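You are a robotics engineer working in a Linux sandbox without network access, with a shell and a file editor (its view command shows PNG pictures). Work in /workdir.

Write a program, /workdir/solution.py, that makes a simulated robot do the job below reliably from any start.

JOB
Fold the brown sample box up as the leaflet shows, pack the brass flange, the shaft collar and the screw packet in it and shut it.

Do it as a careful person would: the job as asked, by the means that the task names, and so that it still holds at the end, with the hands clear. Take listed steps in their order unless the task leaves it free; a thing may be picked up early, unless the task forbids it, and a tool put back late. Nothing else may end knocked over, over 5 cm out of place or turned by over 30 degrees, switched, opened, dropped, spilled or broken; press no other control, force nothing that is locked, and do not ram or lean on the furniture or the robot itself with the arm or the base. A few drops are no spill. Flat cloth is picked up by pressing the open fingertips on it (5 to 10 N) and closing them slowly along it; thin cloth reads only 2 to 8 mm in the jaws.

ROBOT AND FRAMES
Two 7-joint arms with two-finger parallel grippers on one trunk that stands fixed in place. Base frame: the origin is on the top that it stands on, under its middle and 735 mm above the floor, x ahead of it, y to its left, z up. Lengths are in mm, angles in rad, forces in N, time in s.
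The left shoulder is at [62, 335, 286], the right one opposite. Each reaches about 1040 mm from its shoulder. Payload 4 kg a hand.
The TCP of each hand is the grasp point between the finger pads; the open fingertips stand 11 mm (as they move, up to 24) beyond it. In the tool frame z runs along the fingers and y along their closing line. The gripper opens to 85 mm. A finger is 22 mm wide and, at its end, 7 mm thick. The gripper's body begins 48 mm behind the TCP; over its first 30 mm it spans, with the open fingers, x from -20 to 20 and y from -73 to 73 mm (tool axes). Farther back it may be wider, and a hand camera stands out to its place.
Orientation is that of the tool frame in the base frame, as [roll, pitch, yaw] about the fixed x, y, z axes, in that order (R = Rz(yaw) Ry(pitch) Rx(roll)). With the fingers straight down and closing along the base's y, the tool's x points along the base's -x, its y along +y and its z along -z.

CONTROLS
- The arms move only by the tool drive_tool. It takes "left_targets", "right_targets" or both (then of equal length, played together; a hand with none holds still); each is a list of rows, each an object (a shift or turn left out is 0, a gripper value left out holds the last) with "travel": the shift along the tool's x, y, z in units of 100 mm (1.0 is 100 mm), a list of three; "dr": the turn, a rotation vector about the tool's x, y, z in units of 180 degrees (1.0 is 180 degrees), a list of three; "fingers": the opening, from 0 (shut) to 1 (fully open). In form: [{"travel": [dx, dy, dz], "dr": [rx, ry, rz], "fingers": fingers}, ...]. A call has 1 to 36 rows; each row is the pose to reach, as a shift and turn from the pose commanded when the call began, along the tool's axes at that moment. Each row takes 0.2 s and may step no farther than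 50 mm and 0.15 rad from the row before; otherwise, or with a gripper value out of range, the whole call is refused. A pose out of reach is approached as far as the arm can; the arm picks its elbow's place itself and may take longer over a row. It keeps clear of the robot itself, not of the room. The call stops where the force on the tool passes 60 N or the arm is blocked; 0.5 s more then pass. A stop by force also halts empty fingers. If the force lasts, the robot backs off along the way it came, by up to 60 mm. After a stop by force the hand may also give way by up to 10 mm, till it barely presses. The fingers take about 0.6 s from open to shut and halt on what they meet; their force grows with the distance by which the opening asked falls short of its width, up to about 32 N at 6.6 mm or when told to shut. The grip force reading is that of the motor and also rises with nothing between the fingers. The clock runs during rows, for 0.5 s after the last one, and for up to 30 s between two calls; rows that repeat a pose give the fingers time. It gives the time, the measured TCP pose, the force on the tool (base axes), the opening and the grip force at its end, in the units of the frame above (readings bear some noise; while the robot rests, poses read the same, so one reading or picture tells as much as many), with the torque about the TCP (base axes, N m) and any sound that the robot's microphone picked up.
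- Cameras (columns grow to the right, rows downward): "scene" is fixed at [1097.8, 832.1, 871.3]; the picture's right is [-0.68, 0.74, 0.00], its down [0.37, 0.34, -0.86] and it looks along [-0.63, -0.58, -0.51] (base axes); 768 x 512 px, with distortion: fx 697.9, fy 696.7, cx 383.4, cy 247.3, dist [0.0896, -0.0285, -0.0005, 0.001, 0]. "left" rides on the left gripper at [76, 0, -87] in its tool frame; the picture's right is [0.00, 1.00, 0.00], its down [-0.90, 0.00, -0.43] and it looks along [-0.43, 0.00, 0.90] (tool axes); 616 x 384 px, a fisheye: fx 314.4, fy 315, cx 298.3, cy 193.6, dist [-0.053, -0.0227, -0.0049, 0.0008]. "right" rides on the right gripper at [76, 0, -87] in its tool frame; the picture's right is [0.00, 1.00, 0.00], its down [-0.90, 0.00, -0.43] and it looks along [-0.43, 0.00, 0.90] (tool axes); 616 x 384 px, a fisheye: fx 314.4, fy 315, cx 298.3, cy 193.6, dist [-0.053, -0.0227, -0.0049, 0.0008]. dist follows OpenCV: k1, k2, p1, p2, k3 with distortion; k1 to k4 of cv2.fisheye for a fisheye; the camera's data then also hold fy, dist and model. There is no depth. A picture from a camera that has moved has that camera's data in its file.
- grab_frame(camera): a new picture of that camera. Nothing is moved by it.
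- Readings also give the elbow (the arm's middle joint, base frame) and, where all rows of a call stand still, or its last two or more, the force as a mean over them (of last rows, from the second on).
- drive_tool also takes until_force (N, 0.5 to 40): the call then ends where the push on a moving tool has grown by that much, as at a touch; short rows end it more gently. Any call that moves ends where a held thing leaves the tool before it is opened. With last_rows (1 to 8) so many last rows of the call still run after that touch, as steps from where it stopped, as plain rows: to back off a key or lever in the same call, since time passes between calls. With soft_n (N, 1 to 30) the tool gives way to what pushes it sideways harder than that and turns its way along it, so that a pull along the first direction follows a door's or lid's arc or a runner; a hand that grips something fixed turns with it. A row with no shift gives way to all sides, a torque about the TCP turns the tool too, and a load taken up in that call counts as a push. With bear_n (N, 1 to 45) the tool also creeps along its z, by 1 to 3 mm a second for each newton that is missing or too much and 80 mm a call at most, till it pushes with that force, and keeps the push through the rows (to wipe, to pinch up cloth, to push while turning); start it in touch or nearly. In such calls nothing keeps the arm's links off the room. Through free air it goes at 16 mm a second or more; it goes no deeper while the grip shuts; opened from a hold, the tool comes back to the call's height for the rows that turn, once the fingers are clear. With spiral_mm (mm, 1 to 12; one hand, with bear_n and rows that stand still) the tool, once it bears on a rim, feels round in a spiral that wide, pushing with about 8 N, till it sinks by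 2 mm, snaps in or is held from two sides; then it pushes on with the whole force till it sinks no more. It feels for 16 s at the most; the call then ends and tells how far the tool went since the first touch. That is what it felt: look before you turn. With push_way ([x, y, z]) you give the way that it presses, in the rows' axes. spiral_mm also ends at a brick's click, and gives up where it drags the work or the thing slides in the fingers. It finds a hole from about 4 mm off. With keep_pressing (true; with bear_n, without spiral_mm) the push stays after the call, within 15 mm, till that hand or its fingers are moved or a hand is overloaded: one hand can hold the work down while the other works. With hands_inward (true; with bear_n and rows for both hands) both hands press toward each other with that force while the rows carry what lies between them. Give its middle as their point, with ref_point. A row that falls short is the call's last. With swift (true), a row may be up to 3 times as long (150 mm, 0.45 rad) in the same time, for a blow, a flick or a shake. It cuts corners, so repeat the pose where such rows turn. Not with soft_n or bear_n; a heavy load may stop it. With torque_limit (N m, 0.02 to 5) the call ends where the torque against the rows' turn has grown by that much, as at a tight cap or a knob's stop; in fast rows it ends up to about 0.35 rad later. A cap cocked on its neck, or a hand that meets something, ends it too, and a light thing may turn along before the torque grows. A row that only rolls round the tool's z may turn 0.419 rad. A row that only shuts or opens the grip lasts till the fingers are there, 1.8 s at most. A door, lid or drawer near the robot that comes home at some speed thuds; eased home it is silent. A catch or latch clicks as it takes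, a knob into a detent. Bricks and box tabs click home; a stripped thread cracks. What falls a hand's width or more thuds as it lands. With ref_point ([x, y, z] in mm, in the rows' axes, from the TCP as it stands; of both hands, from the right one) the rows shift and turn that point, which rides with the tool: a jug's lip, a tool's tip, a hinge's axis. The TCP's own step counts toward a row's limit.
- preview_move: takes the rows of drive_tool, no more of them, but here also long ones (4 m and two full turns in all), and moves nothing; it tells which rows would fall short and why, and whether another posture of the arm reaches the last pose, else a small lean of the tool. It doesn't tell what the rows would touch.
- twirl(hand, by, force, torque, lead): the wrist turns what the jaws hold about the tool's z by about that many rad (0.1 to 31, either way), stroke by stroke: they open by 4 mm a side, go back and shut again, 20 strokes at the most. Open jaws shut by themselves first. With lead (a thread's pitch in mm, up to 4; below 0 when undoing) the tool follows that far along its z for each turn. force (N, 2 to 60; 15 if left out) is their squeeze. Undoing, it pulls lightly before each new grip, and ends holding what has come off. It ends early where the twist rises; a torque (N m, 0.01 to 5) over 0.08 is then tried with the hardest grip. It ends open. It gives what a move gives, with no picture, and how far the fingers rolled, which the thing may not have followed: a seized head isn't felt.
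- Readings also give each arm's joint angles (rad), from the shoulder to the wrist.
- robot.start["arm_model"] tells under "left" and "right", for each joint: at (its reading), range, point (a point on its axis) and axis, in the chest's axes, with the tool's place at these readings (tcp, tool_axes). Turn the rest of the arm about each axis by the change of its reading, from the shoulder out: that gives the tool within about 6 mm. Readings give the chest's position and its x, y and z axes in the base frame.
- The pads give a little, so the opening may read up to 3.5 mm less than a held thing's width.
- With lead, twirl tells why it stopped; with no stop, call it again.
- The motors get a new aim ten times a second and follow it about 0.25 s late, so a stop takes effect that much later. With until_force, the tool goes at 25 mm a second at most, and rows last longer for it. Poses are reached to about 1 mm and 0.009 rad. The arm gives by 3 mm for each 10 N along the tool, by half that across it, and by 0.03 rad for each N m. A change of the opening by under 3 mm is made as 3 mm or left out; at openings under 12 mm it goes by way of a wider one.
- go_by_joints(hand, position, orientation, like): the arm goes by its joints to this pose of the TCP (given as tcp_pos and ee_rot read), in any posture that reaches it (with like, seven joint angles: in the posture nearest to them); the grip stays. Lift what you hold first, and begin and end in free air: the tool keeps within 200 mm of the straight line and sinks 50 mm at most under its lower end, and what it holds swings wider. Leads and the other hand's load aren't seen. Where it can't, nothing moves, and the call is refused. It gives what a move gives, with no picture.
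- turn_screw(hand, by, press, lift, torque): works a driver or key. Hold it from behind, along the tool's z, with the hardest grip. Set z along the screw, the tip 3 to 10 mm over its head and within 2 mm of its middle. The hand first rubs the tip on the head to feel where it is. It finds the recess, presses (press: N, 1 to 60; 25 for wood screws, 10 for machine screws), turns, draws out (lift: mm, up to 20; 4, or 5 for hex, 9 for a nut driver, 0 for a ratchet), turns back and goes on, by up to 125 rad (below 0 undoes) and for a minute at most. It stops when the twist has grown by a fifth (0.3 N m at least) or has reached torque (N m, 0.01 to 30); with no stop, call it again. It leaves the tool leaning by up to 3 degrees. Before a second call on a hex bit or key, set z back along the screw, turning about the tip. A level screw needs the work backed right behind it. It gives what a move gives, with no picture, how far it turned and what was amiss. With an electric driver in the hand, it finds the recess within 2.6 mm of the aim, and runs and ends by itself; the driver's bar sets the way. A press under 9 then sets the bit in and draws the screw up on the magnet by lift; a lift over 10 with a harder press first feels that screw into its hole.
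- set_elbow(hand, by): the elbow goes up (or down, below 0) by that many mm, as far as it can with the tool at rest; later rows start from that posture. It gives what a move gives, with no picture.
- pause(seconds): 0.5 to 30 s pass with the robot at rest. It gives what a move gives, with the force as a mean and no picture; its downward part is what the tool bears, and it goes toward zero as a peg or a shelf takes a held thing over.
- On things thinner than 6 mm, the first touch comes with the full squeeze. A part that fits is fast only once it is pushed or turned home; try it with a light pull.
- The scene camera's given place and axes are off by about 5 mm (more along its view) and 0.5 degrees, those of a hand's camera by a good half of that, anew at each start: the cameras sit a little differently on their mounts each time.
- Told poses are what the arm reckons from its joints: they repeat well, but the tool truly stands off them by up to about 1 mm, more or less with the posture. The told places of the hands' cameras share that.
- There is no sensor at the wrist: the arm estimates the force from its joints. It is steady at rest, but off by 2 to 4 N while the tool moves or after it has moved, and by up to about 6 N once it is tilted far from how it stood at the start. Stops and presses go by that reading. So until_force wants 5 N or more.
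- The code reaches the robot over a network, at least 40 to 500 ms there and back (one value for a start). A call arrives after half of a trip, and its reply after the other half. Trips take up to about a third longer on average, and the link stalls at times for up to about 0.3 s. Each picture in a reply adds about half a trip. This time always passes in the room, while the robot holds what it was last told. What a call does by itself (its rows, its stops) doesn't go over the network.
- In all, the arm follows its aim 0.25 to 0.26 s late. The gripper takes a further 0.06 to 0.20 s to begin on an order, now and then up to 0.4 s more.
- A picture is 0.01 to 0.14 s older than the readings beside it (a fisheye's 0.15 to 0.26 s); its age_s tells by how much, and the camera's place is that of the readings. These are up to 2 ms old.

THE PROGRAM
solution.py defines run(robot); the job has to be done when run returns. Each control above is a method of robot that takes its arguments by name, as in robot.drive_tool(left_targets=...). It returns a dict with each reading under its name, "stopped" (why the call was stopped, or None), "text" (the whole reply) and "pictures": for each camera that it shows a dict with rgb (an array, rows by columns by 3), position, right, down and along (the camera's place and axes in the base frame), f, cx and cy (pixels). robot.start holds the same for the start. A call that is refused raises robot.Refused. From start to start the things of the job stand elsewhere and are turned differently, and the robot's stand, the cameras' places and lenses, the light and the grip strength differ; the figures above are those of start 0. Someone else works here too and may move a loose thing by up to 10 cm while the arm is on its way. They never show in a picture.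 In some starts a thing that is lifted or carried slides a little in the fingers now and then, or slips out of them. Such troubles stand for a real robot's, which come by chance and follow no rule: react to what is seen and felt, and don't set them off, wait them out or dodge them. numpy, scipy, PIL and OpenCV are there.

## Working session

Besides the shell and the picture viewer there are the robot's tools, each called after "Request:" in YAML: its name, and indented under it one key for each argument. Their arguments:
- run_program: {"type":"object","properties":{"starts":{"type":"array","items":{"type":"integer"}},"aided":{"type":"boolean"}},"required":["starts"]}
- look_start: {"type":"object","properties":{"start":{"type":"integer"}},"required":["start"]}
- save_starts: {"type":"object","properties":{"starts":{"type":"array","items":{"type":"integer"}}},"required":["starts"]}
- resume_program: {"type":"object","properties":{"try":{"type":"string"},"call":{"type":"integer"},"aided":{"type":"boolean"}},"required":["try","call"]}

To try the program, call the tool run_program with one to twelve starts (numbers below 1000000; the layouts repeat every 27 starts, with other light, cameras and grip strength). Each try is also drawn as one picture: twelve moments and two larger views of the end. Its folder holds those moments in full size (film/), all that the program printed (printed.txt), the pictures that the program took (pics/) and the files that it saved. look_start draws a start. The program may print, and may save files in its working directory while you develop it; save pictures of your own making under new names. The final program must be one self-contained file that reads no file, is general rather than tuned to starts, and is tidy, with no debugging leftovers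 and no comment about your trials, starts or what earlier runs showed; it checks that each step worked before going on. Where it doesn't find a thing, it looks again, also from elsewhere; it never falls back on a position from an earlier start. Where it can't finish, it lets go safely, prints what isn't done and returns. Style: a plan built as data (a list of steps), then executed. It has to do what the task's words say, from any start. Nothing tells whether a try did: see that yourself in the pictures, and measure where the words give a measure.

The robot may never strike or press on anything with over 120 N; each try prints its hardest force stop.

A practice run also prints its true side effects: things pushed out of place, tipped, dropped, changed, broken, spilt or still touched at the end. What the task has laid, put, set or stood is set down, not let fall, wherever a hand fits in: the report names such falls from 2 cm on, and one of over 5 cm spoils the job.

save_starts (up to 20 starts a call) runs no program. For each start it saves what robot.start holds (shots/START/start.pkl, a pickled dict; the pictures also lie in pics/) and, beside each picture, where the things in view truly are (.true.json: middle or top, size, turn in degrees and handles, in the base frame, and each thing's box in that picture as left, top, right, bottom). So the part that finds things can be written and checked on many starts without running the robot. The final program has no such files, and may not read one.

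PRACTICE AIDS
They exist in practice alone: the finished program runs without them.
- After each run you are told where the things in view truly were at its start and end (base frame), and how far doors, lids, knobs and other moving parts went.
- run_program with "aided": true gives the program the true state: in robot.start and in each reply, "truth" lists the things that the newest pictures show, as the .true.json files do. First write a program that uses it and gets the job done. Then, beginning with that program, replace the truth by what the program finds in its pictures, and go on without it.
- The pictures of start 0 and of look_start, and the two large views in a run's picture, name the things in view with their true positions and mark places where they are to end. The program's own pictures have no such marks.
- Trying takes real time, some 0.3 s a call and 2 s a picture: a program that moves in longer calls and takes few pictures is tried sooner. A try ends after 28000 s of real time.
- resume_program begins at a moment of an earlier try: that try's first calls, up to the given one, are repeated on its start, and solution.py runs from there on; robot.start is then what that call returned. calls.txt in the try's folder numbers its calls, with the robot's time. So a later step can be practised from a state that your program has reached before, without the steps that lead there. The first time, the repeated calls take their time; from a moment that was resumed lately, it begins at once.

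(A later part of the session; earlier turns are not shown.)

```bash
cd /workdir/src; cat e_see.py f_room.py
```

```text
# ------------------------------------------------------------------------------------ seeing

def robot_balls():
    """Balls over the parts of the robot that stand still: the arms' bases and the camera pole."""
    balls = [(*SHOULDER[hand][:2], z, 50 if z < 240 else 62) for hand in HANDS for z in range(0, 301, 30)]
    balls += [(0, 0, z, 48) for z in (0, 25)] + [(x, 0, 88, 29) for x in range(-60, 41, 20)]
    balls += [(-0.3 * (z - 90), 0, z, 22) for z in range(110, 600, 30)]
    return np.array(balls, float)


ROBOT = robot_balls()
NEAR_TABLE = at_height(grid(np.arange(0, 281, 10), np.arange(-550, 551, 10)), 0)
PALE_GREEN = (-0.08, -0.07, 5.1)  # about log(red / green), log(blue / green) and log(green) of the table


def table_cells(size):
    return grid(np.arange(-200, 600, size), np.arange(-700, 700, size))


def ring_mean(image, inner, outer):
    distance = norm(grid(*[np.arange(-outer, outer + 1)] * 2))
    kernel = ((distance >= inner) & (distance <= outer)).astype("f4")
    return cv2.filter2D(image.astype("f4"), -1, kernel / kernel.sum())


class View:
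    """One picture, with its colours taken relative to the table's."""

    def __init__(self, camera, picture, mounts, in_the_way):
        self.camera, self.picture, self.mounts, self.in_the_way = camera, picture, mounts, in_the_way
        light = np.log(cv2.GaussianBlur(picture["rgb"].astype("f4"), (0, 0), 0.7) + 4)
        self.colour = np.dstack([light[..., 0] - light[..., 1], light[..., 2] - light[..., 1], light[..., 1]])
        spots = self.colours(NEAR_TABLE)[:, self.open_to(NEAR_TABLE)].T
        bare = spots[(spots[:, 0] < 0.12) & (spots[:, 2] > 3.7)]
        self.colour -= np.median(bare, 0) if len(bare) > 50 else np.float32(PALE_GREEN)

    def eye(self, mount=None):
        """The camera's place and axes, corrected for how it sits on its mount."""
        mount = self.mounts[self.camera] if mount is None else mount
        axes = np.column_stack([self.picture[key] for key in ("right", "down", "along")])
        return self.picture["position"] + axes @ mount[:3], axes @ turn(mount[3:])

    def colours(self, points):
        """Warmth, blueness and brightness at points (rows, columns, 3); NaN outside the picture."""
        position, axes = self.eye()
        x, y, z = np.moveaxis((points - position) @ axes, -1, 0)
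        off_axis = np.hypot(x, y) + 1e-9
        angle, k = np.arctan2(off_axis, z), self.picture["dist"]
        if self.picture["model"] == "fisheye":
            spread, seen = angle * np.polyval([*k[::-1], 1], angle**2), angle < 1.03
        else:
            slope = np.tan(np.minimum(angle, 0.8))
            spread, seen = slope * np.polyval([k[4], k[1], k[0], 1], slope**2), angle < 0.8
        u = np.where(seen, self.picture["cx"] + self.picture["f"] * spread * x / off_axis, -9)
        v = self.picture["cy"] + self.picture["fy"] * spread * y / off_axis
        found = cv2.remap(self.colour, u.astype("f4"), v.astype("f4"), cv2.INTER_LINEAR,
                          borderValue=(np.nan,) * 3)
        return np.moveaxis(found, -1, 0)

    def open_to(self, points):
        """Which points are not hidden behind the robot."""
        position = self.eye()[0]
        rays = points - position
        length = norm(rays)[..., None]
        centres, radii = self.in_the_way[:, :3] - position, self.in_the_way[:, 3]
        along = rays @ centres.T / length
        hit = (norm(centres)**2 - along**2 < radii**2) & (along > 0) & (along < length + radii)
        return ~hit[..., norm(centres) > radii + 12].any(-1)

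    def pixel_size(self, points):
        return norm(points - self.eye()[0]) / self.picture["f"]


def is_table(colours):
    warm, blue, bright = colours
    return (np.abs(warm) < 0.065) & (np.abs(blue) < 0.09) & (bright > -1.3)


def is_card(colours):
    warm, blue, bright = colours
    return (warm > 0.19) & (warm < 0.7) & (blue < -0.12) & (blue > -0.1 - 1.3 * warm) & (bright > -1.5)


def cast(points, eye):
    """Where points appear on the table top, seen from eye."""
    stretch = eye[2] / np.maximum(eye[2] - points[..., 2:], 0.15 * eye[2])
    return eye[:2] + (points[..., :2] - eye[:2]) * stretch


def in_box_frame(point, place):
    return turn(-UP * place[2]) @ (point - [place[0], place[1], 0])


def silhouette(frames, eye, size):
    """The box's image on the table top as a square mask round the box frame's origin."""
    mask = np.zeros((int(800 / size),) * 2, np.uint8)
    for name, frame in frames.items():
        corners = (cast(slab(name) @ frame.T, eye)[:, ::-1] + 400) / size
        cv2.fillConvexPoly(mask, cv2.convexHull((corners * 16).round().astype("i4")), 1, shift=4)
    return mask


def search_box(views, angles, around, shift, swing):
    """The place, within shift mm and swing degrees of around, where card and table fit best."""
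    size, half = 4, 100
    span = np.arange(-half - shift // size, half + shift // size) * size
    cells = at_height(grid(around[0] + span, around[1] + span), 0)
    yaws = around[2] + np.arange(-swing, swing + 1, 4.0)
    scores = 0
    for view in views:
        colours = view.colours(cells)
        card, table = is_card(colours).astype("f4"), is_table(colours).astype("f4")
        evidence = card * (cv2.dilate(table, np.ones((25, 25))) + 0.3) - table * 1.3
        layers = []
        for yaw in yaws:
            eye = in_box_frame(view.eye()[0], (*around[:2], yaw))
            mask = silhouette(panel_frames(angles), eye, size)
            mask = cv2.warpAffine(mask, cv2.getRotationMatrix2D((half, half), yaw, 1), mask.shape)
            pattern = 2.0 * mask - cv2.dilate(mask, np.ones((15, 15)))
            layers.append(cv2.matchTemplate(evidence, pattern.astype("f4"), cv2.TM_CCORR))
        scores = scores + np.array(layers)
    k, i, j = np.unravel_index(np.argmax(scores), scores.shape)
    return np.array([around[0] + span[i + half], around[1] + span[j + half], yaws[k]])


RIMS = {name: [np.vstack(part) for part in zip(rim(name, 6, 0), rim(name, 6, CARD))] for name in PANELS}
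Edges = namedtuple("Edges", "view panel point normal ray weight missed")


def find_edges(view, place, angles, reach):
    """Along the box's expected outline: where card truly gives way to table, within reach mm."""
    position, axes = view.eye()
    frames, eye = panel_frames(angles), in_box_frame(position, place)
    mask = silhouette(frames, eye, 0.5)
    panel = np.concatenate([np.full(len(RIMS[name][0]), i) for i, name in enumerate(frames)])
    flat, way = (np.vstack([RIMS[name][k] for name in frames]) for k in (0, 1))
    matrices = np.array(list(frames.values()))[panel]
    spot, ahead = (cast(np.einsum("nij,nj->ni", matrices, p), eye) for p in (flat, flat + way))
    normal = (ahead - spot)[:, ::-1] * (1, -1) / np.maximum(norm(ahead - spot), 1e-6)[:, None]

    def covered(offset):
        i, j = np.clip((spot + normal * offset + 400) * 2, 0, 1599).round().astype(int).T
        return mask[i, j] > 0

    normal[covered(1.0)] *= -1
    keep = covered(-1.0) & covered(-3) & ~covered(0.8) & ~covered(3) & ~covered(6)
    panel, flat, normal = panel[keep], flat[keep], placed(at_height(normal[keep], 0), (0, 0, place[2]))
    spot = placed(at_height(spot[keep], 0), place)
    pixel = np.maximum(view.pixel_size(spot), 0.5)
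    steps = np.arange(-60, 61)
    offsets = steps * pixel[:, None] / 2
    colours = view.colours(spot[:, None] + normal[:, None] * offsets[..., None])
    card, table = (ndimage.uniform_filter1d(test(colours).astype(float), 5) for test in (is_card, is_table))
    fit = (np.roll(card, 5, 1) > 0.7) & (np.roll(table, -6, 1) > 0.7) & (np.abs(steps) < 50)
    fit &= np.abs(offsets) <= reach
    fall = np.nan_to_num(np.roll(colours[0], 2, 1) - np.roll(colours[0], -2, 1))
    best = np.argmax(np.where(fit, fall + 1 - 0.05 * np.abs(offsets) / reach, 0), 1).clip(9, 111)
    profile = np.take_along_axis(colours[0], best[:, None] + np.arange(-7, 8), 1)
    inside, outside = profile[:, :3].mean(1), profile[:, -3:].mean(1)
    found = fit.any(1) & (inside - outside > 0.15)
    share = ((profile[:, 2:-2] - outside[:, None]) / np.maximum(inside - outside, 0.1)[:, None]).clip(0, 1)
    edge = spot + normal * ((steps[best] - 5.5 + share.sum(1)) * pixel / 2)[:, None]
    missed = ~found & ((table[:, 53] > 0.7) | ((card[:, 67] > 0.7) & (colours[2, :, 67] > -0.3)))
    return Edges(view, panel[found], flat[found], normal[found, :2], ((edge - position) @ axes)[found],
                 1 / (0.5 + pixel[found]), panel[missed])


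Fit = namedtuple("Fit", "place angles found missed spread")


def fit_box(views, place, angles, reaches=(12, 5, 3), calibrate=()):
    """Fit the box's place and the bent creases, and if asked the mounts of cameras, to its outline."""
    bent = [name for name, angle in angles.items() if angle]
    first = np.r_[place, [angles[name] for name in bent], np.zeros(6 * len(calibrate))]
    leeway = np.r_[100, 100, 30, [1.5] * len(bent), [1, 1, 1, 0.1, 0.1, 0.1] * len(calibrate)]

    def unpack(x):
        mounts = x[3 + len(bent):].reshape(-1, 6)
        return x[:3], {**angles, **dict(zip(bent, x[3:]))}, dict(zip(calibrate, mounts))

    def errors(x):
        place, angles, mounts = unpack(x)
        matrices, parts = np.array(list(panel_frames(angles).values())), []
        for e in edges:
            position, axes = e.view.eye(mounts.get(e.view.camera))
            model = cast(placed(np.einsum("nij,nj->ni", matrices[e.panel], e.point), place), position)
            rays = e.ray @ axes.T
            seen = position[:2] - rays[:, :2] * position[2] / rays[:, 2:]
            off = ((seen - model) * e.normal).sum(1) * e.weight
            parts.append(off / (1 + (off / 0.8)**2)**0.3)
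        return np.r_[np.concatenate(parts), (x - first) / leeway]

    x = first
    for reach in reaches:
        edges = [find_edges(view, *unpack(x)[:2], reach) for view in views]
        result = least_squares(errors, x, x_scale=leeway.clip(0, 1), max_nfev=12)
        x = result.x
        views[0].mounts.update(unpack(x)[2])
    spread = np.sqrt(np.diag(np.linalg.inv(result.jac.T @ result.jac)))[:3] * (1, 1, 3)
    edges = [find_edges(view, *unpack(x)[:2], 2.5) for view in views]
    return Fit(*unpack(x)[:2], np.concatenate([e.panel for e in edges]),
               np.concatenate([e.missed for e in edges]), spread.max())


def search_shape(views, place, angles, old, new):
    """The angles, for creases that were to go from old to new, at which the box covers the most card."""
    size, seen = 1.6, []
    cells = at_height(grid(*[np.arange(-400, 400, size)] * 2), 0)
    for view in views:
        colours = view.colours(placed(cells.reshape(-1, 3), place).reshape(cells.shape))
        seen.append((in_box_frame(view.eye()[0], place), is_card(colours).astype(int) - is_table(colours)))

    def score(trial):
        frames = panel_frames({**angles, **trial})
        return (sum(evidence[silhouette(frames, eye, size) > 0].sum() for eye, evidence in seen)
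                - sum(abs(trial[name] - new[name]) for name in new))

    first = next(iter(new))
    best = max(({**part_way(old, new, other), first: part_way(old, new, part)[first]}
                for part in np.linspace(0, 1.1, 23) for other in ((0, 0.4, 0.7, 1, 1.3, 1.6) if len(new) > 1 else (1,))),
               key=score)
    for name in [*new] * min(2, len(new)):
        best = max(({**best, name: best[name] + change} for change in range(-30, 31, 3)), key=score)
    return {**angles, **best}


def fit_fold(views, place, angles, old, new):
    """Like fit_box, for a box whose creases may be anywhere between old and new."""
    fit = fit_box(views, place, {**angles, **new})
    return fit_box(views, fit.place, search_shape(views, fit.place, angles, old, new)) if new else fit


def sound(fit):
    return len(fit.found) >= 30 and len(fit.missed) < 0.25 * len(fit.found) and fit.spread < 0.8


def item_marks(name, colours):
    """How well each spot of a top view with 2 mm cells looks like the middle of this item."""
    warm, blue, bright = colours
    if name == "brass flange":
        gold = (warm > 0.15) & (blue < -0.25 - warm)
        return ring_mean(gold, 4, 9) - ring_mean(gold, 14, 17)
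    if name == "screw packet":
        green = packet_mask(colours)
        return ring_mean(green, 0, 12) - ring_mean(green, 19, 23)
    steel = (warm > -0.03) & (warm < 0.2) & (blue > -0.09) & ~(is_table(colours) & (bright < 0.25))
    bright = np.nan_to_num(bright)
    bore = (ring_mean(bright, 6, 9) - ring_mean(bright, 0, 3)) / 0.4
    ground = 1.6 * ring_mean(is_table(colours) | is_card(colours), 14, 17)
    return (ring_mean(steel, 6, 9) - ring_mean(steel, 14, 17)) * bore.clip(0, 1) * ground.clip(0, 1)


def packet_mask(colours):
    green = ((colours[0] < -0.16) & (colours[1] < 0.1)).astype(np.uint8)
    return cv2.morphologyEx(green, cv2.MORPH_CLOSE, cv2.getStructuringElement(cv2.MORPH_ELLIPSE, (19, 19)))


def find_item(name, views, cells, floor=0.0):
    """The place (x, y, yaw of its width) of an item among cells (2 mm apart), or None."""
    cells = at_height(cells, floor + (8 if name == "brass flange" else 15))
    total, weights, tops = 0, 1e-9, []
    for view in views:
        tops.append(view.colours(cells))
        visible = np.kron(view.open_to(cells[::4, ::4]), np.ones((4, 4)))[:cells.shape[0], :cells.shape[1]]
        weight = (ring_mean(visible * np.isfinite(tops[-1][0]), 0, 10) > 0.8) / view.pixel_size(cells)**3
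        total, weights = total + weight * item_marks(name, tops[-1]), weights + weight
    marks = cv2.GaussianBlur(total / weights, (0, 0), 1.5)
    best = np.unravel_index(np.argmax(marks), marks.shape)
    if marks[best] < 0.35:
        return None
    if name != "screw packet":
        return np.r_[cells[best][:2], 0]
    labels = ndimage.label(packet_mask(max(tops, key=lambda top: item_marks(name, top)[best])))[0]
    blob = cells[labels == labels[best]][:, :2].astype("f4")
    middle, (length, width), yaw = cv2.minAreaRect(blob)
    return np.r_[middle, yaw + 90 * (width < length)]



# ---------------------------------------------------------------------------------- the room

CELL = 5
FREE_AIR = 80.0  # fingertips this high bear on nothing, so the hand is where it was told to be
FARTHEST, TALLEST = 500.0, 275.0  # no hand goes farther ahead; no thing on the table is taller


def disc(diameter):
    return cv2.getStructuringElement(cv2.MORPH_ELLIPSE, (diameter // CELL | 1,) * 2)


def distance_to(mask):
    """Distance from each cell to the masked ones, below 0 within them."""
    if not mask.any():
        return np.full(mask.shape, 999.0)
    return (ndimage.distance_transform_edt(mask == 0) - ndimage.distance_transform_edt(mask)) * CELL


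class Room:
    """The table, the robot's fixed parts and whatever stands tall, as maps of distances."""

    def __init__(self):
        self.cells = at_height(table_cells(CELL), 0)
        self.heights = np.arange(0, 500, CELL, dtype="f4")
        self.table = self.tall = np.full(self.cells.shape[:2], 999.0)
        self.field = (FARTHEST - self.cells[..., :1] + 0 * self.heights).astype("f4")
        for *centre, radius in ROBOT:
            level = (norm(self.cells[..., :2] - centre[:2])[..., None]**2).astype("f4")
            np.minimum(self.field, np.sqrt(level + (self.heights - centre[2])**2) - radius, out=self.field)

    def learn(self, views, blank):
        """Map the table round the flat blank. What hides much of it from every side stands tall."""
        bare = self.mask(box_points({}), [blank])
        bare = cv2.morphologyEx(bare, cv2.MORPH_CLOSE, disc(130))
        for view in views:
            bare |= cv2.morphologyEx(is_table(view.colours(self.cells)).astype("u1"), cv2.MORPH_OPEN, disc(25))
        labels = ndimage.label(bare)[0]
        top = np.argwhere(labels == self.read(labels, placed([(0, 0, 0)], blank)))
        table = cv2.fillConvexPoly(np.zeros_like(bare), cv2.convexHull(top[:, ::-1].astype("i4")), 1)
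        hidden = (bare == 0) & (table > 0) & (self.field[..., 0] > 25)
        self.table = -distance_to(table)
        self.tall = distance_to(cv2.morphologyEx(hidden.astype("u1"), cv2.MORPH_OPEN, disc(90)))
        beside, above = self.tall[..., None].astype("f4"), self.heights - TALLEST
        self.field = np.minimum(self.field, np.maximum(beside, above))
        self.tall = np.minimum(self.tall, FARTHEST - self.cells[..., 0])

    def index(self, points, shape):
        corner = self.cells[0, 0]
        return tuple(np.clip(((points[..., k] - corner[k]) / CELL + 0.5).astype(int), 0, size - 1)
                     for k, size in enumerate(shape))

    def read(self, chart, points):
        return chart[self.index(points, chart.shape)]

    def mask(self, points, places):
        """The cells that these box-frame points cover at any of the places."""
        mask = np.zeros(self.cells.shape[:2], "u1")
        mask[self.index(placed(points, places), mask.shape)] = 1
        return mask

    def margin(self, hand, poses, places):
        """For each place: the least leeway of the hand at these poses, in reach and in the room."""
        frames = thinned(np.array([np.r_[wrist_of(p), 150 * p.R[:, 0], 150 * p.R[:, 2]] for p in poses]), 24)
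        balls = thinned(np.vstack([hand_balls(pose) for pose in poses]), 14)
        wrists, turns = placed(frames[:, :3], places), places * (0, 0, 1)
        margin = reach_margin(hand, wrists, placed(frames[:, 3:6] / 150, turns),
                              placed(frames[:, 6:] / 150, turns)).min(1)
        for some in (balls[first::4] for first in range(4)):
            live = margin > -20
            gaps = self.read(self.field, placed(some[:, :3], places[live])) - some[:, 3]
            margin[live] = np.minimum(margin[live], gaps.min(1))
        along = forearm_of(hand, wrists[live])[0]
        gaps = [self.read(self.field, wrists[live] - along * back).min(1) - LINK for back in (80, 160, 240)]
        margin[live] = np.min([margin[live], *gaps], 0)
        return margin


def thinned(rows, spacing):
    return rows[np.unique((rows / spacing).round(), axis=0, return_index=True)[1]]


# ------------------------------------------------------------------------------------ moving

class Arms:
    """Moves the hands and keeps track of what they were last told."""

    def __init__(self, robot, room):
        self.robot, self.room, self.reply = robot, room, robot.start
        self.told = {hand: self.measured(hand) for hand in HANDS}
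        self.dice = np.random.default_rng(0)
        self.things = np.array([(0, 0, -999.0, 0)])  # balls over the box and the items
        self.load = {hand: np.zeros((0, 4)) for hand in HANDS}  # balls over what it holds, tool frame

    def measured(self, hand):
        axes = Rotation.from_euler("xyz", self.reply[hand + "_ee_rot"]).as_matrix()
        gap = float(np.clip(self.reply[hand + "_opening"], 0, 85))
        return Pose(np.array(self.reply[hand + "_tcp_pos"], float), axes, gap)

    def call(self, control, **arguments):
        try:
            self.reply = getattr(self.robot, control)(**arguments)
        except self.robot.Refused as refusal:
            raise Trouble(f"{control} was refused: {refusal}")

    def move(self, hand, poses, step=46.0, **options):
        """Straight lines through the poses, in rows of at most step mm."""
        rows, last = [], self.told[hand]
        for pose in poses:
            spin = Rotation.from_matrix(last.R.T @ pose.R).as_rotvec(degrees=True)
            count = int(np.ceil(max(norm(pose.p - last.p) / step, norm(spin) / 8.5, 1) - 1e-6))
            for part in np.arange(1, count + 1) / count:
                rows.append(Pose(last.p + (pose.p - last.p) * part, last.R @ turn(spin * part), pose.gap))
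            last = pose
        if rows:
            self.move(hand, rows[self.drive(hand, rows[:36], options):], step, **options)

    def drive(self, hand, rows, options):
        """One call; gives the number of rows done. Card that slides out of the fingers is no fault."""
        start = self.told[hand]
        targets = [{"travel": (start.R.T @ (row.p - start.p) / 100).tolist(),
                    "dr": (Rotation.from_matrix(start.R.T @ row.R).as_rotvec() / np.pi).tolist(),
                    "fingers": float(np.clip(row.gap / 85, 0, 1))} for row in rows]
        self.call("drive_tool", **{hand + "_targets": targets}, **options)
        reached, stopped = self.measured(hand)._replace(gap=rows[-1].gap), self.reply["stopped"]
        drifted = tip_of(reached)[2] > FREE_AIR and norm(reached.p - rows[-1].p) > 1
        astray = stopped or drifted or "bear_n" in options or "short by" in self.reply["text"]
        self.told[hand] = reached if astray else rows[-1]
        if stopped and "left the tool" in stopped and not len(self.load[hand]):
            return int(re.search(r"row (\d+)", stopped)[1]) - 1
        if stopped and "until_force" not in options:
            raise Trouble(f"the {hand} hand was stopped: {stopped}")
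        return len(rows)

    def grip(self, hand, gap):
        self.move(hand, [self.told[hand]._replace(gap=gap)])
        return self.reply[hand + "_opening"]

    def press(self, hand, force):
        """Bear straight down and keep that push until this hand is moved."""
        pose = self.told[hand]
        self.move(hand, [pose] * 6, bear_n=force, keep_pressing=True, push_way=(pose.R.T @ -UP).tolist())

    def set_down(self, hand, depth):
        """Lower the load by depth, or until it touches, and let go of it."""
        self.move(hand, [raised(self.told[hand], -depth)], step=4, until_force=12)
        self.load[hand] = np.zeros((0, 4))
        self.move(hand, [self.told[hand]._replace(gap=min(self.measured(hand).gap + 9, 85))] * 3)

    def wait(self, seconds):
        self.call("pause", seconds=seconds)

    def picture(self, camera):
        return self.robot.grab_frame(camera=camera)["pictures"][camera]

    def balls(self, hand, pose=None):
        pose = pose or self.told[hand]
        load = self.load[hand]
        return np.r_[arm_balls(hand, pose), np.c_[pose.p + load[:, :3] @ pose.R.T, load[:, 3]]]

    def leeway(self, hand, poses):
        """Least distances along the poses: from the arm's limits, the room, the things, the other arm."""
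        balls = np.vstack([self.balls(hand, pose) for pose in poses])
        frames = np.array([(wrist_of(pose), pose.R[:, 0], pose.R[:, 2]) for pose in poses])
        low = balls[balls[:, 2] <= max(balls[:, 2].min(), self.things[:, 2].max() + 60)]
        off_base = balls[norm(balls[:, :2] - SHOULDER[hand][:2]) > 130 * (balls[:, 3] == LINK)]
        return np.array([reach_margin(hand, *frames.swapaxes(0, 1)).min(),
                         (self.room.read(self.room.field, off_base) - off_base[:, 3]).min(),
                         ball_gap(low, self.things), ball_gap(balls, self.balls(OTHER[hand]))])

    def route(self, hand, start, goals):
        """Poses to one of the goals that are as clear of everything as the ends are, or None.

        Where the straight way is barred, trees of paths grow from both ends until they meet.
        """
        needed = np.min([self.leeway(hand, [start]), self.leeway(hand, goals), (6, 12, 10, 20)], 0) - 2
        if self.leeway(hand, goals)[3] < -5:
            return None

        def clear(poses):
            return (self.leeway(hand, poses) >= needed).all()

        def grow(tree, target, most=None):
            offsets = (np.array([numbers for numbers, _ in tree]) - posture(hand, target)) * (1, 1, 1, 2, 4, 4)
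            path = tree[np.argmin(norm(offsets))][1]
            for pose in takewhile(lambda pose: clear([pose]), glide(hand, path[-1], target)[:most]):
                path = path + [pose]
                tree.append((posture(hand, pose), path))
            return path

        def straightened(path):
            cuts = ((k, glide(hand, path[0], path[k])) for k in range(len(path) - 1, 0, -1))
            k, poses = next((k, poses) for k, poses in cuts if k == 1 or clear(poses))
            return poses + (straightened(path[k:]) if k < len(path) - 1 else [])

        def plain(way):
            return next(filter(clear, (way(hand, start, goal) for goal in goals[:20])), None)

        if plain(glide):
            return plain(glide)
        ahead, back = ([(posture(hand, pose), [pose]) for pose in roots] for roots in ([start], goals))
        for count, numbers in enumerate(self.postures(hand, start, goals[0])):
            first, second = (ahead, back) if count % 2 else (back, ahead)
            there = grow(first, posed(hand, numbers, goals[0].gap), 3)
            met = grow(second, there[-1])
            if met[-1] is there[-1]:
                path = there + met[-2::-1]
                return straightened(path if first is ahead else path[::-1])
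        return plain(over_the_top)

    def postures(self, hand, start, goal):
        """Random postures to steer by. A load stays low for as long as there is hope."""
        lowest = min(start.p[2], goal.p[2])
        numbers = self.dice.uniform((-250, -650, lowest, -150, -35, -35),
                                    (500, 650, OVERHEAD + 20, 150, 35, 35), (1000, 6))
        if len(self.load[hand]):
            numbers[:200, 4:] = posture(hand, goal)[4:]
            numbers[:700, 2] = lowest + np.repeat((0, 12, 30), (200, 300, 200))
        return numbers

    def travel(self, hand, goal):
        """Through free air to goal. The other hand steps aside if it is in the way."""
        self.make_room(hand, [goal], 0)
        direct = glide(hand, self.told[hand], goal)
        if self.leeway(hand, direct)[3] < -60:
            self.make_room(hand, direct, 20)
        route = self.route(hand, self.told[hand], [goal])
        if not route:
            self.make_room(hand, direct, 150)
            route = self.route(hand, self.told[hand], [goal])
        if not route:
            raise Trouble(f"no free way for the {hand} hand")
        self.move(hand, route)
        self.raise_elbow(hand)

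    def make_room(self, hand, poses, gap):
        """Take the other hand aside if it is nearer than gap to these poses of this one."""
        other, busy = OTHER[hand], np.vstack([self.balls(hand, pose) for pose in poses])
        now = self.told[other]
        if ball_gap(busy, self.balls(other)) >= gap:
            return
        rests = [upright(other, bearing * SIDE[other], z, np.clip(roll_of(other, now), -90, 90), radius)
                 for bearing, z, radius in product(range(-40, 61, 20), (150, OVERHEAD), (290, 380))]
        rests = [rest._replace(gap=now.gap) for rest in rests if self.leeway(other, [rest]).min() > 10]
        gaps = np.array([ball_gap(busy, self.balls(other, rest)) for rest in rests])
        rests = [rest for rest, apart in zip(rests, gaps) if apart >= min(gap + 60, gaps.max())]
        route = rests and self.route(other, now, sorted(rests, key=lambda rest: norm(rest.p - now.p)))
        self.move(other, route or [])

    def raise_elbow(self, hand):
        wrist = wrist_of(self.told[hand])
        if norm(wrist - FOREARM * forearm_of(hand, wrist)[0] - self.reply[hand + "_elbow"]) > 50:
            self.call("set_elbow", hand=hand, by=300)

    def unfold(self, hand):
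        """From the start posture to the one that all strokes assume: elbow up and leaning forward."""
        pose = self.told[hand]
        self.move(hand, [raised(pose, max(0, OVERHEAD - pose.p[2]))])
        self.travel(hand, upright(hand, bearing_of(hand, pose), OVERHEAD, roll_of(hand, pose)))
        self.travel(hand, upright(hand, 35 * SIDE[hand], OVERHEAD, 35 * SIDE[hand]))
        joints = self.reply[hand + "_joint angles"]
        if joints[1] < 0 or abs(joints[2]) > 0.3:
            self.call("go_by_joints", hand=hand, position=self.reply[hand + "_tcp_pos"],
                      orientation=self.reply[hand + "_ee_rot"], like=[-0.6, 0.1, 0, 1.7, 0, 1.3, -0.6])
            self.told[hand] = self.measured(hand)
```

```bash
cd /workdir/src; cat g_plan.py i_run.py dev.py
```

```text
# ------------------------------------------------------------------- where the box should lie

LATTICE = grid(np.arange(80, 321, 20), np.arange(-180, 181, 20), np.arange(-180, 180, 10))
PLACES = LATTICE.reshape(-1, 3)
PINCH_COST = 500.0  # taking hold of the box counts as much as sliding it this far
Slide = namedtuple("Slide", "hand grip places")  # no grip: the flat blank is dragged


def apart(a, b):
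    """How far two places differ, about in mm at the box's rim."""
    return np.hypot(norm((a - b)[..., :2]), 2.5 * wrap((a - b)[..., 2]))


def nearest_place(place):
    return int(np.argmin(apart(PLACES, place)))


def shortfall(margin):
    """The cost of a margin: none when it is ample, steep when it is nearly or quite used up."""
    return 5 * np.maximum(16 - margin, 0)**2 + 3000 * (margin < 0)


def pinches(angles):
    """Box-frame poses that take an upright side wall between the fingers."""
    return [tip(76 * s, 0, 26, aim(camera)) for side, s in (("right side", 1), ("left side", -1))
            if angles.get(side) for camera in (90, -90)]


def way_margins(room, ways, places):
    """For each way, each hand as the working one and each place: the least leeway of both arms."""
    known, margins = {}, np.zeros((len(ways), 2, len(places)))

    def margin_of(hand, poses):
        key = hand, np.array([np.r_[pose.p, pose.R[:, 0]] for pose in poses]).tobytes()
        if key not in known:
            known[key] = room.margin(hand, poses, places)
        return known[key]

    def arm_line(hand, poses, where):
        wrists = placed(thinned(np.array([wrist_of(pose) for pose in poses]), 70), where)[..., :2]
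        return np.concatenate([SHOULDER[hand][:2] + (wrists - SHOULDER[hand][:2]) * part
                               for part in (0.55, 0.7, 0.85)], 1), wrists

    for (i, way), (j, worker) in product(enumerate(ways), enumerate(HANDS)):
        roles = (worker, poses_of(way, "work")), (OTHER[worker], poses_of(way, "hold"))
        borne = [tip_of(stroke.poses[-1]) for stroke in way if stroke.press or stroke.dwell]
        margin = np.min([margin_of(*role) for role in roles]
                        + [room.read(room.table, placed(borne, places)).min(1) - 5], 0)
        live = margin > -20
        (line_a, wrists_a), (line_b, wrists_b) = (arm_line(*role, places[live]) for role in roles)
        for a, b in (line_a, line_b), (line_a, wrists_b), (wrists_a, line_b):
            margin[live] = np.minimum(margin[live], norm(a[:, :, None] - b[:, None]).min((1, 2)) - 100)
        margins[i, j] = margin
    return margins


def box_margin(room, angles, places):
    """How well the box lies at each place: on the table, and clear of all that stands there."""
    points = thinned(box_points(angles), 15)
    standing = placed(np.r_[points[points[:, 2] > 8], [(0, 0, 30)]], places)
    weight = placed([(0, 0, 0), (0, 50, 0)], places)
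    return np.min([room.read(room.field, standing).min(1), room.read(room.table, weight).min(1) - 45,
                   room.read(room.tall, placed(points, places)).min(1)], 0)


class Planner:
    """Finds the places for all folds that need the least sliding, working back from the last fold."""

    def __init__(self, room, folds, place):
        self.room, self.costs, self.grips, self.onward = room, {}, {}, {}
        later = self.work_back(folds, range(2, len(folds)), np.zeros(len(PLACES)))
        orders = folds, [folds[1], folds[0], *folds[2:]]  # either side wall may come first
        best = min(orders, key=lambda order: self.work_back(order, (0, 1), later)[nearest_place(place)])
        self.work_back(best, (0, 1), later)

    def work_back(self, folds, steps, cost):
        self.folds, self.before = folds, [{}]
        for fold in folds:
            self.before.append({**self.before[-1], **fold.angles})
        for k in reversed(steps):
            key = k, folds[k].name
            if key not in self.costs:
                self.costs[key] = shortfall(self.fold_margins(k, PLACES).max((0, 1)))
            cost = self.spread(k, cost + self.costs[key])
        return cost

    def fold_margins(self, k, places):
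        stages = [part_way(*self.before[k:k + 2], part) for part in (0.3, 1)]
        lying = np.min([box_margin(self.room, angles, places) for angles in stages], 0)
        margins = np.tile(lying, (len(self.folds[k].ways), 2, 1))
        live = lying > -20
        margins[..., live] = np.minimum(way_margins(self.room, self.folds[k].ways, places[live]), lying[live])
        return margins

    def spread(self, k, cost):
        """The cost of each place, if the box may first be slid from there to a cheaper one."""
        count, angles = len(PLACES), self.before[k]
        grips = self.grips[k] = list(product(HANDS, pinches(angles))) or [(None, None)]
        under_robot = self.room.read(self.room.field, placed(thinned(box_points(angles), 25), PLACES)).min(1)
        toll = 1 + shortfall(box_margin(self.room, angles, PLACES) + 6) / 100 + (under_robot < 0)
        nodes, goal = np.arange(count).reshape(LATTICE.shape[:3]), count * (len(grips) + 1)
        edges = [(np.full(count, goal), np.arange(count), cost + 1)]
        for layer, (hand, grip) in enumerate(grips, 1):
            margin = self.room.margin(hand, [grip._replace(gap=30)], PLACES) if grip else np.full(count, 99)
            free = np.flatnonzero(margin > 2)
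            edges.append((free, free + layer * count, PINCH_COST / 2 + shortfall(margin[free]) / 4))
            for step in [step for step in product((-1, 0, 1), repeat=3) if step > (0, 0, 0)]:
                other = np.roll(nodes, step, (0, 1, 2)).ravel()[free]
                length = apart(PLACES[free], PLACES[other])
                ok = (margin[other] > 2) & (length < 40) & bool(grip or not step[2])
                price = length * np.maximum(toll[free], toll[other]) * (1 if grip else 5)
                edges.append((free[ok] + layer * count, other[ok] + layer * count, price[ok]))
        a, b, price = (np.concatenate(part) for part in zip(*edges))
        graph = sparse.csr_matrix((price, (a, b)), (goal + 1,) * 2)
        total, self.onward[k] = dijkstra(graph, directed=False, indices=goal, return_predecessors=True)
        return total[:count]

    def slides(self, k, place):
        """The slides that take the box from place to where fold k is best made."""
        node, slides, last_layer = nearest_place(place), [], 0
        while self.onward[k][node] >= 0:
            layer, spot = divmod(node, len(PLACES))
            if layer and not last_layer:
                slides.append(Slide(*self.grips[k][layer - 1], []))
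            if layer:
                slides[-1].places.append(PLACES[spot])
            node, last_layer = self.onward[k][node], layer
        return slides

    def nudge(self, k, place):
        """A slide to the nearest of the places that were weighed."""
        goal = PLACES[nearest_place(place)]
        return Slide(*max(self.grips[k], key=lambda option: option[1] is None or self.room.margin(
            option[0], [option[1]], np.array([place, goal])).min()), [goal])

    def swept(self, steps, place):
        """Distance of each table cell from all that box and fingers cover in these folds, and the last place."""
        mask = self.room.mask(box_points(self.before[steps.start], 12), [place])
        for k in steps:
            places = [place] + [spot for slide in self.slides(k, place) for spot in slide.places]
            place = places[-1]
            tips = np.array([tip_of(pose) for way in self.folds[k].ways for pose in poses_of(way, "work")])
            mask |= self.room.mask(box_points(self.before[k], 12), places)
            mask |= self.room.mask(tips[tips[:, 2] < 30], [place])
        return distance_to(cv2.morphologyEx(mask, cv2.MORPH_CLOSE, disc(130))), place


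def attempt_step(job, what, step, *arguments):
    for attempt in range(TRIES):
        try:
            if attempt:
                job.recover()
            step(job, *arguments)
            return True
        except Trouble as trouble:
            print(f"Trying to {what}: {trouble}.")
    return False


def run(robot):
    job = Job(robot)
    for number, entry in enumerate(PLAN):
        if not attempt_step(job, *entry):
            attempt_step(job, "let go", Job.let_go)
            print("Not done:", "; ".join(entry[0] for entry in PLAN[number:]))
            return
    print("The box is folded, packed and shut.")


# ---- dev hooks
import pickle, time
np.set_printoptions(precision=1, suppress=True, linewidth=200)
LOG=open('log.txt','w'); REC=[]; TRUTH={}; D={'step':'','calls':0,'t0':time.time()}
def log(*a): print(*a,file=LOG,flush=True)
def short(n): return ''.join(w[0] for w in n.split())
class Spy:
    def __init__(s,r): s._r=r; s.Refused=r.Refused; s.start=r.start
    def __getattr__(s,n):
        def f(**k):
            r=getattr(s._r,n)(**k); D['calls']+=1; D['t']=r.get('t',D.get('t'))
            if n=='grab_frame':
                D['truth']=r.get('truth') or []
                for t in D['truth']: TRUTH[t['name'].replace('brown sample box ','')]=t
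            else:
                if r['stopped']: log('   STOP',D['calls'],n,r['stopped'][:90])
                if 'short by' in r['text']: log('   SHORT',D['calls'],[l for l in r['text'].split('\n') if 'short by' in l][0][:160])
                if 'heard' in r['text']: log('   HEARD',D['calls'],[l for l in r['text'].split('\n') if 'heard' in l][0][:80])
                if n=='set_elbow': D['elbows']=D.get('elbows',0)+1
                if n=='go_by_joints': log('  ',n,k['hand'],np.round(r[k['hand']+'_joint angles'],2).tolist())
                for h in HANDS:
                    q=np.array(r[h+'_joint angles'])
                    if h+'_targets' in k:
                        if q[1]<0.03 or abs(q[6])>2.9 or abs(q[4])>2.6 or abs(q[2])>1.3: log('   JOINTS',D['calls'],h,q.round(2).tolist())
                        D['fmax']=max(D.get('fmax',0),norm(np.array(r[h+'_wrist_force'])))
            return r
        return f
def true_angles(): return {n:t['now'] for n,t in TRUTH.items() if 'now' in t}
_view=Job.view
def view(s,c):
    v=_view(s,c); v.n=len(REC)
    REC.append(dict(camera=c,pic={k:x for k,x in v.picture.items() if k!='rgb'},jpg=cv2.imencode('.png',v.picture['rgb'])[1],truth=D['truth'],step=D['step'],place=s.place,angles=dict(s.angles),items=dict(s.items),mounts={k:m.copy() for k,m in s.mounts.items()},balls=v.in_the_way,call=D['calls']))
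    return v
Job.view=view
def err(s):
    b=TRUTH.get('brown sample box')
    return np.r_[s.place[:2]-b['centre'][:2],wrap(s.place[2]-b['yaw'])] if b else ''
_fit=fit_box
def fit_box(*a,**k):
    f=_fit(*a,**k); D['fits']=D.get('fits','')+f' {len(f.found)}/{len(f.missed)}/{f.spread:.2f}'; return f
def wrap_method(name,after):
    f=getattr(Job,name)
    def g(s,*a):
        r=f(s,*a); after(s,r,*a); return r
    g.__name__=name; setattr(Job,name,g)
def fits(): return D.pop('fits','')
wrap_method('locate',lambda s,r,v,*sh: log('  loc',D['calls'],f'v{len(REC)-1}',s.place,'err',err(s),f'moved {r:.1f}',fits()))
wrap_method('find',lambda s,r,n,v=(): log('  find',D['calls'],f'v{len(REC)-1}',n[6:],r,'err',r[:2]-TRUTH[n]['centre'][:2] if n in TRUTH else '',wrap(2*(r[2]-TRUTH[n]['yaw']+90))/2 if 'pack' in n and n in TRUTH else ''))
wrap_method('calibrate',lambda s,r: log('  cal',s.place,'err',err(s),fits(),s.mounts['left'].round(2).tolist(),s.mounts['right'].round(2).tolist()))
wrap_method('survey',lambda s,r: log('  survey',s.place,'err',err(s),fits()))
wrap_method('bring',lambda s,r,k: log('  way',D['calls'],[w is r[0] for w in s.planner.folds[k].ways].index(True),r[1],'margin %.0f'%s.planner.fold_margins(k,s.place[None]).max()))
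_judge=Job.judge
def judge(s,fold):
    try: _judge(s,fold)
    finally: log('  true',{short(n):int(a) for n,a in true_angles().items() if abs(a)>2},'\n  mine',{short(n):int(a) for n,a in s.angles.items()},'fmax %.0f'%D.pop('fmax',0))
Job.judge=judge
def before(name,text):
    f=getattr(Job,name)
    def g(s,*a): log('  '+name,D['calls'],text(s,*a)); return f(s,*a)
    setattr(Job,name,g)
before('transfer',lambda s,n,g,a,b,fl:f'{n[6:]} {g.hand} lean {g.lean} w {g.width} {a} -> {b}')
before('slide',lambda s,sl:f'{sl.hand} {sl.grip.p[0]:.0f} n={len(sl.places)} -> {sl.places[-1]}')
before('drag',lambda s,sl:f'-> {sl.places[-1]}')
_drive=Arms.drive
def drive(s,h,rows,o):
    n=_drive(s,h,rows,o); m=s.measured(h); d=m.p-rows[-1].p; a=norm(Rotation.from_matrix(m.R.T@rows[-1].R).as_rotvec(degrees=True))
    if tip_of(m)[2]>80 and (norm(d)>1 or a>.7): log('  mine sync',D['calls'],h,d,'%.1f'%a)
    return n
Arms.drive=drive
STATES={}
def staged(i,what,f):
    def g(job,*a):
        D['step']=what; log(f"{what} [call {D['calls']} t={D.get('t',0):.0f} real={time.time()-D['t0']:.0f}]")
        STATES[D['calls']]=pickle.dumps((i,{k:v for k,v in job.__dict__.items() if k not in('room','arms','planner','overviews')},{h:tuple(p) for h,p in job.arms.told.items()},D.get('plan'),TRUTH))
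        pickle.dump(STATES,open('states.pkl','wb'))
        if what==STOP_AT: raise SystemExit
        try: r=getattr(job,f.__name__)(*a)
        except Trouble as e: log('  TROUBLE',D['calls'],str(e)[:90]); raise
        if f.__name__=='lay_out':
            p=job.planner; pickle.dump((job.room.table.astype('f4'),job.room.tall.astype('f4'),job.room.field.astype('f2'),[f.name for f in p.folds],p.onward),open('plan.pkl','wb'))
        return r
    return g
STOP_AT=None
PLAN=[(w,staged(i,w,f),*a) for i,(w,f,*a) in enumerate(PLAN)]
_run=run
def run(robot):
    try: _run(Spy(robot))
    except SystemExit: pass
    finally: pickle.dump(REC,open('rec.pkl','wb'))
def resume0(robot,run,v,call):
    r=pickle.load(open(f'/workdir/runs/{run}/rec.pkl','rb'))[v]; j=Job(Spy(robot)); j.place,j.angles,j.items=r['place'],r['angles'],r['items']; j.mounts.update(r['mounts']); j.note_things(); D['calls']=call; return j
def resume(robot,run,call,replan=False):
    i,state,told,plan,truth=pickle.loads(pickle.load(open(f'/workdir/runs/{run}/states.pkl','rb'))[call]); TRUTH.update(truth)
    j=Job(Spy(robot)); j.__dict__.update(state); j.arms.told={h:Pose(*p) for h,p in told.items()}; D['calls']=call; D['plan']=plan or run; j.note_things()
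    j.room.table,j.room.tall,field,names,onward=pickle.load(open(f"/workdir/runs/{D['plan']}/plan.pkl",'rb')); j.room.field=field.astype('f4')
    p=j.planner=Planner.__new__(Planner); p.room,p.costs,p.grips,p.onward=j.room,{},{},onward
    folds=[next(f for f in FOLDS if f.name==n) for n in names]; p.work_back(folds,(),0)
    for k in range(len(folds)): p.grips[k]=list(product(HANDS,pinches(p.before[k]))) or [(None,None)]
    if replan: p.work_back(folds,range(max(0,PLAN[i][2] if 'fold the' in PLAN[i][0] else TRAY_FOLDS),len(folds)),np.zeros(len(PLACES)))
    return j,i
def go_on(run_name,call,stop=None,replan=False):
    def run(robot):
        global Job,PLAN,STOP_AT
        j,i=resume(robot,run_name,call,replan); Job=lambda r:j; PLAN=PLAN[i:]; STOP_AT=stop
        try: _run(None)
        except SystemExit: pass
        finally: pickle.dump(REC,open('rec.pkl','wb'))
    return run
def ang(): return ' '.join(f'{short(n)}={a:.0f}' for n,a in true_angles().items() if abs(a)>.4)
def tplace(): b=TRUTH['brown sample box']; return np.r_[b['centre'][:2],b['yaw']]
def watch(j,k,fine=(),upto=None,pick=None):
    ways=FOLDS[k].ways; m=way_margins(j.room,ways,j.place[None])[...,0]; i,w=pick or np.unravel_index(np.argmax(m.clip(None,14)),m.shape)
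    way=ways[i]; A=j.arms; hands={'work':HANDS[w],'hold':HANDS[1-w]}; j.hover(hands,way); log(FOLDS[k].name,len(ways),i,w,'%.0f'%m.max())
    play(j,hands,way[:upto],fine); return hands
def play(j,hands,way,fine=()):
    A=j.arms; old={}
    for n,st in enumerate(way):
        h=hands[st.role]; P=[carried(p,j.place) for p in st.poses]
        for part in ([[p] for p in P] if n in fine else [P]):
            try: A.move(h,part,st.step)
            except Trouble as e: log('TROUBLE',str(e)[:60])
            F=turn(-UP*j.place[2])@A.reply[h+'_wrist_force']; o=A.reply[h+'_opening']; t=in_box_frame(tip_of(A.measured(h)),j.place)
            if not st.press:
                j.view(hands['work']); now={short(a):round(b) for a,b in true_angles().items()}; now['|']=str(tplace().astype(int))
                log(f"#{D['calls']} s{n}{st.role[0]} v{len(REC)-1}",t.round().astype(int),'F',F.round().astype(int),f'o{o:.0f}',' '.join(f'{a}={b}' for a,b in now.items() if old.get(a,0)!=b)); old=now
        if st.press: A.press(h,st.press); j.view(h) if n else 0; log('  pressed',in_box_frame(tip_of(A.measured(h)),j.place),A.reply[h+'_wrist_force'],ang() if n else '')
        if st.dwell: A.wait(st.dwell)
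def saving(f):
    def run(robot):
        try: f(robot)
        finally: pickle.dump(REC,open('rec.pkl','wb'))
    return run
TRIES=2
```

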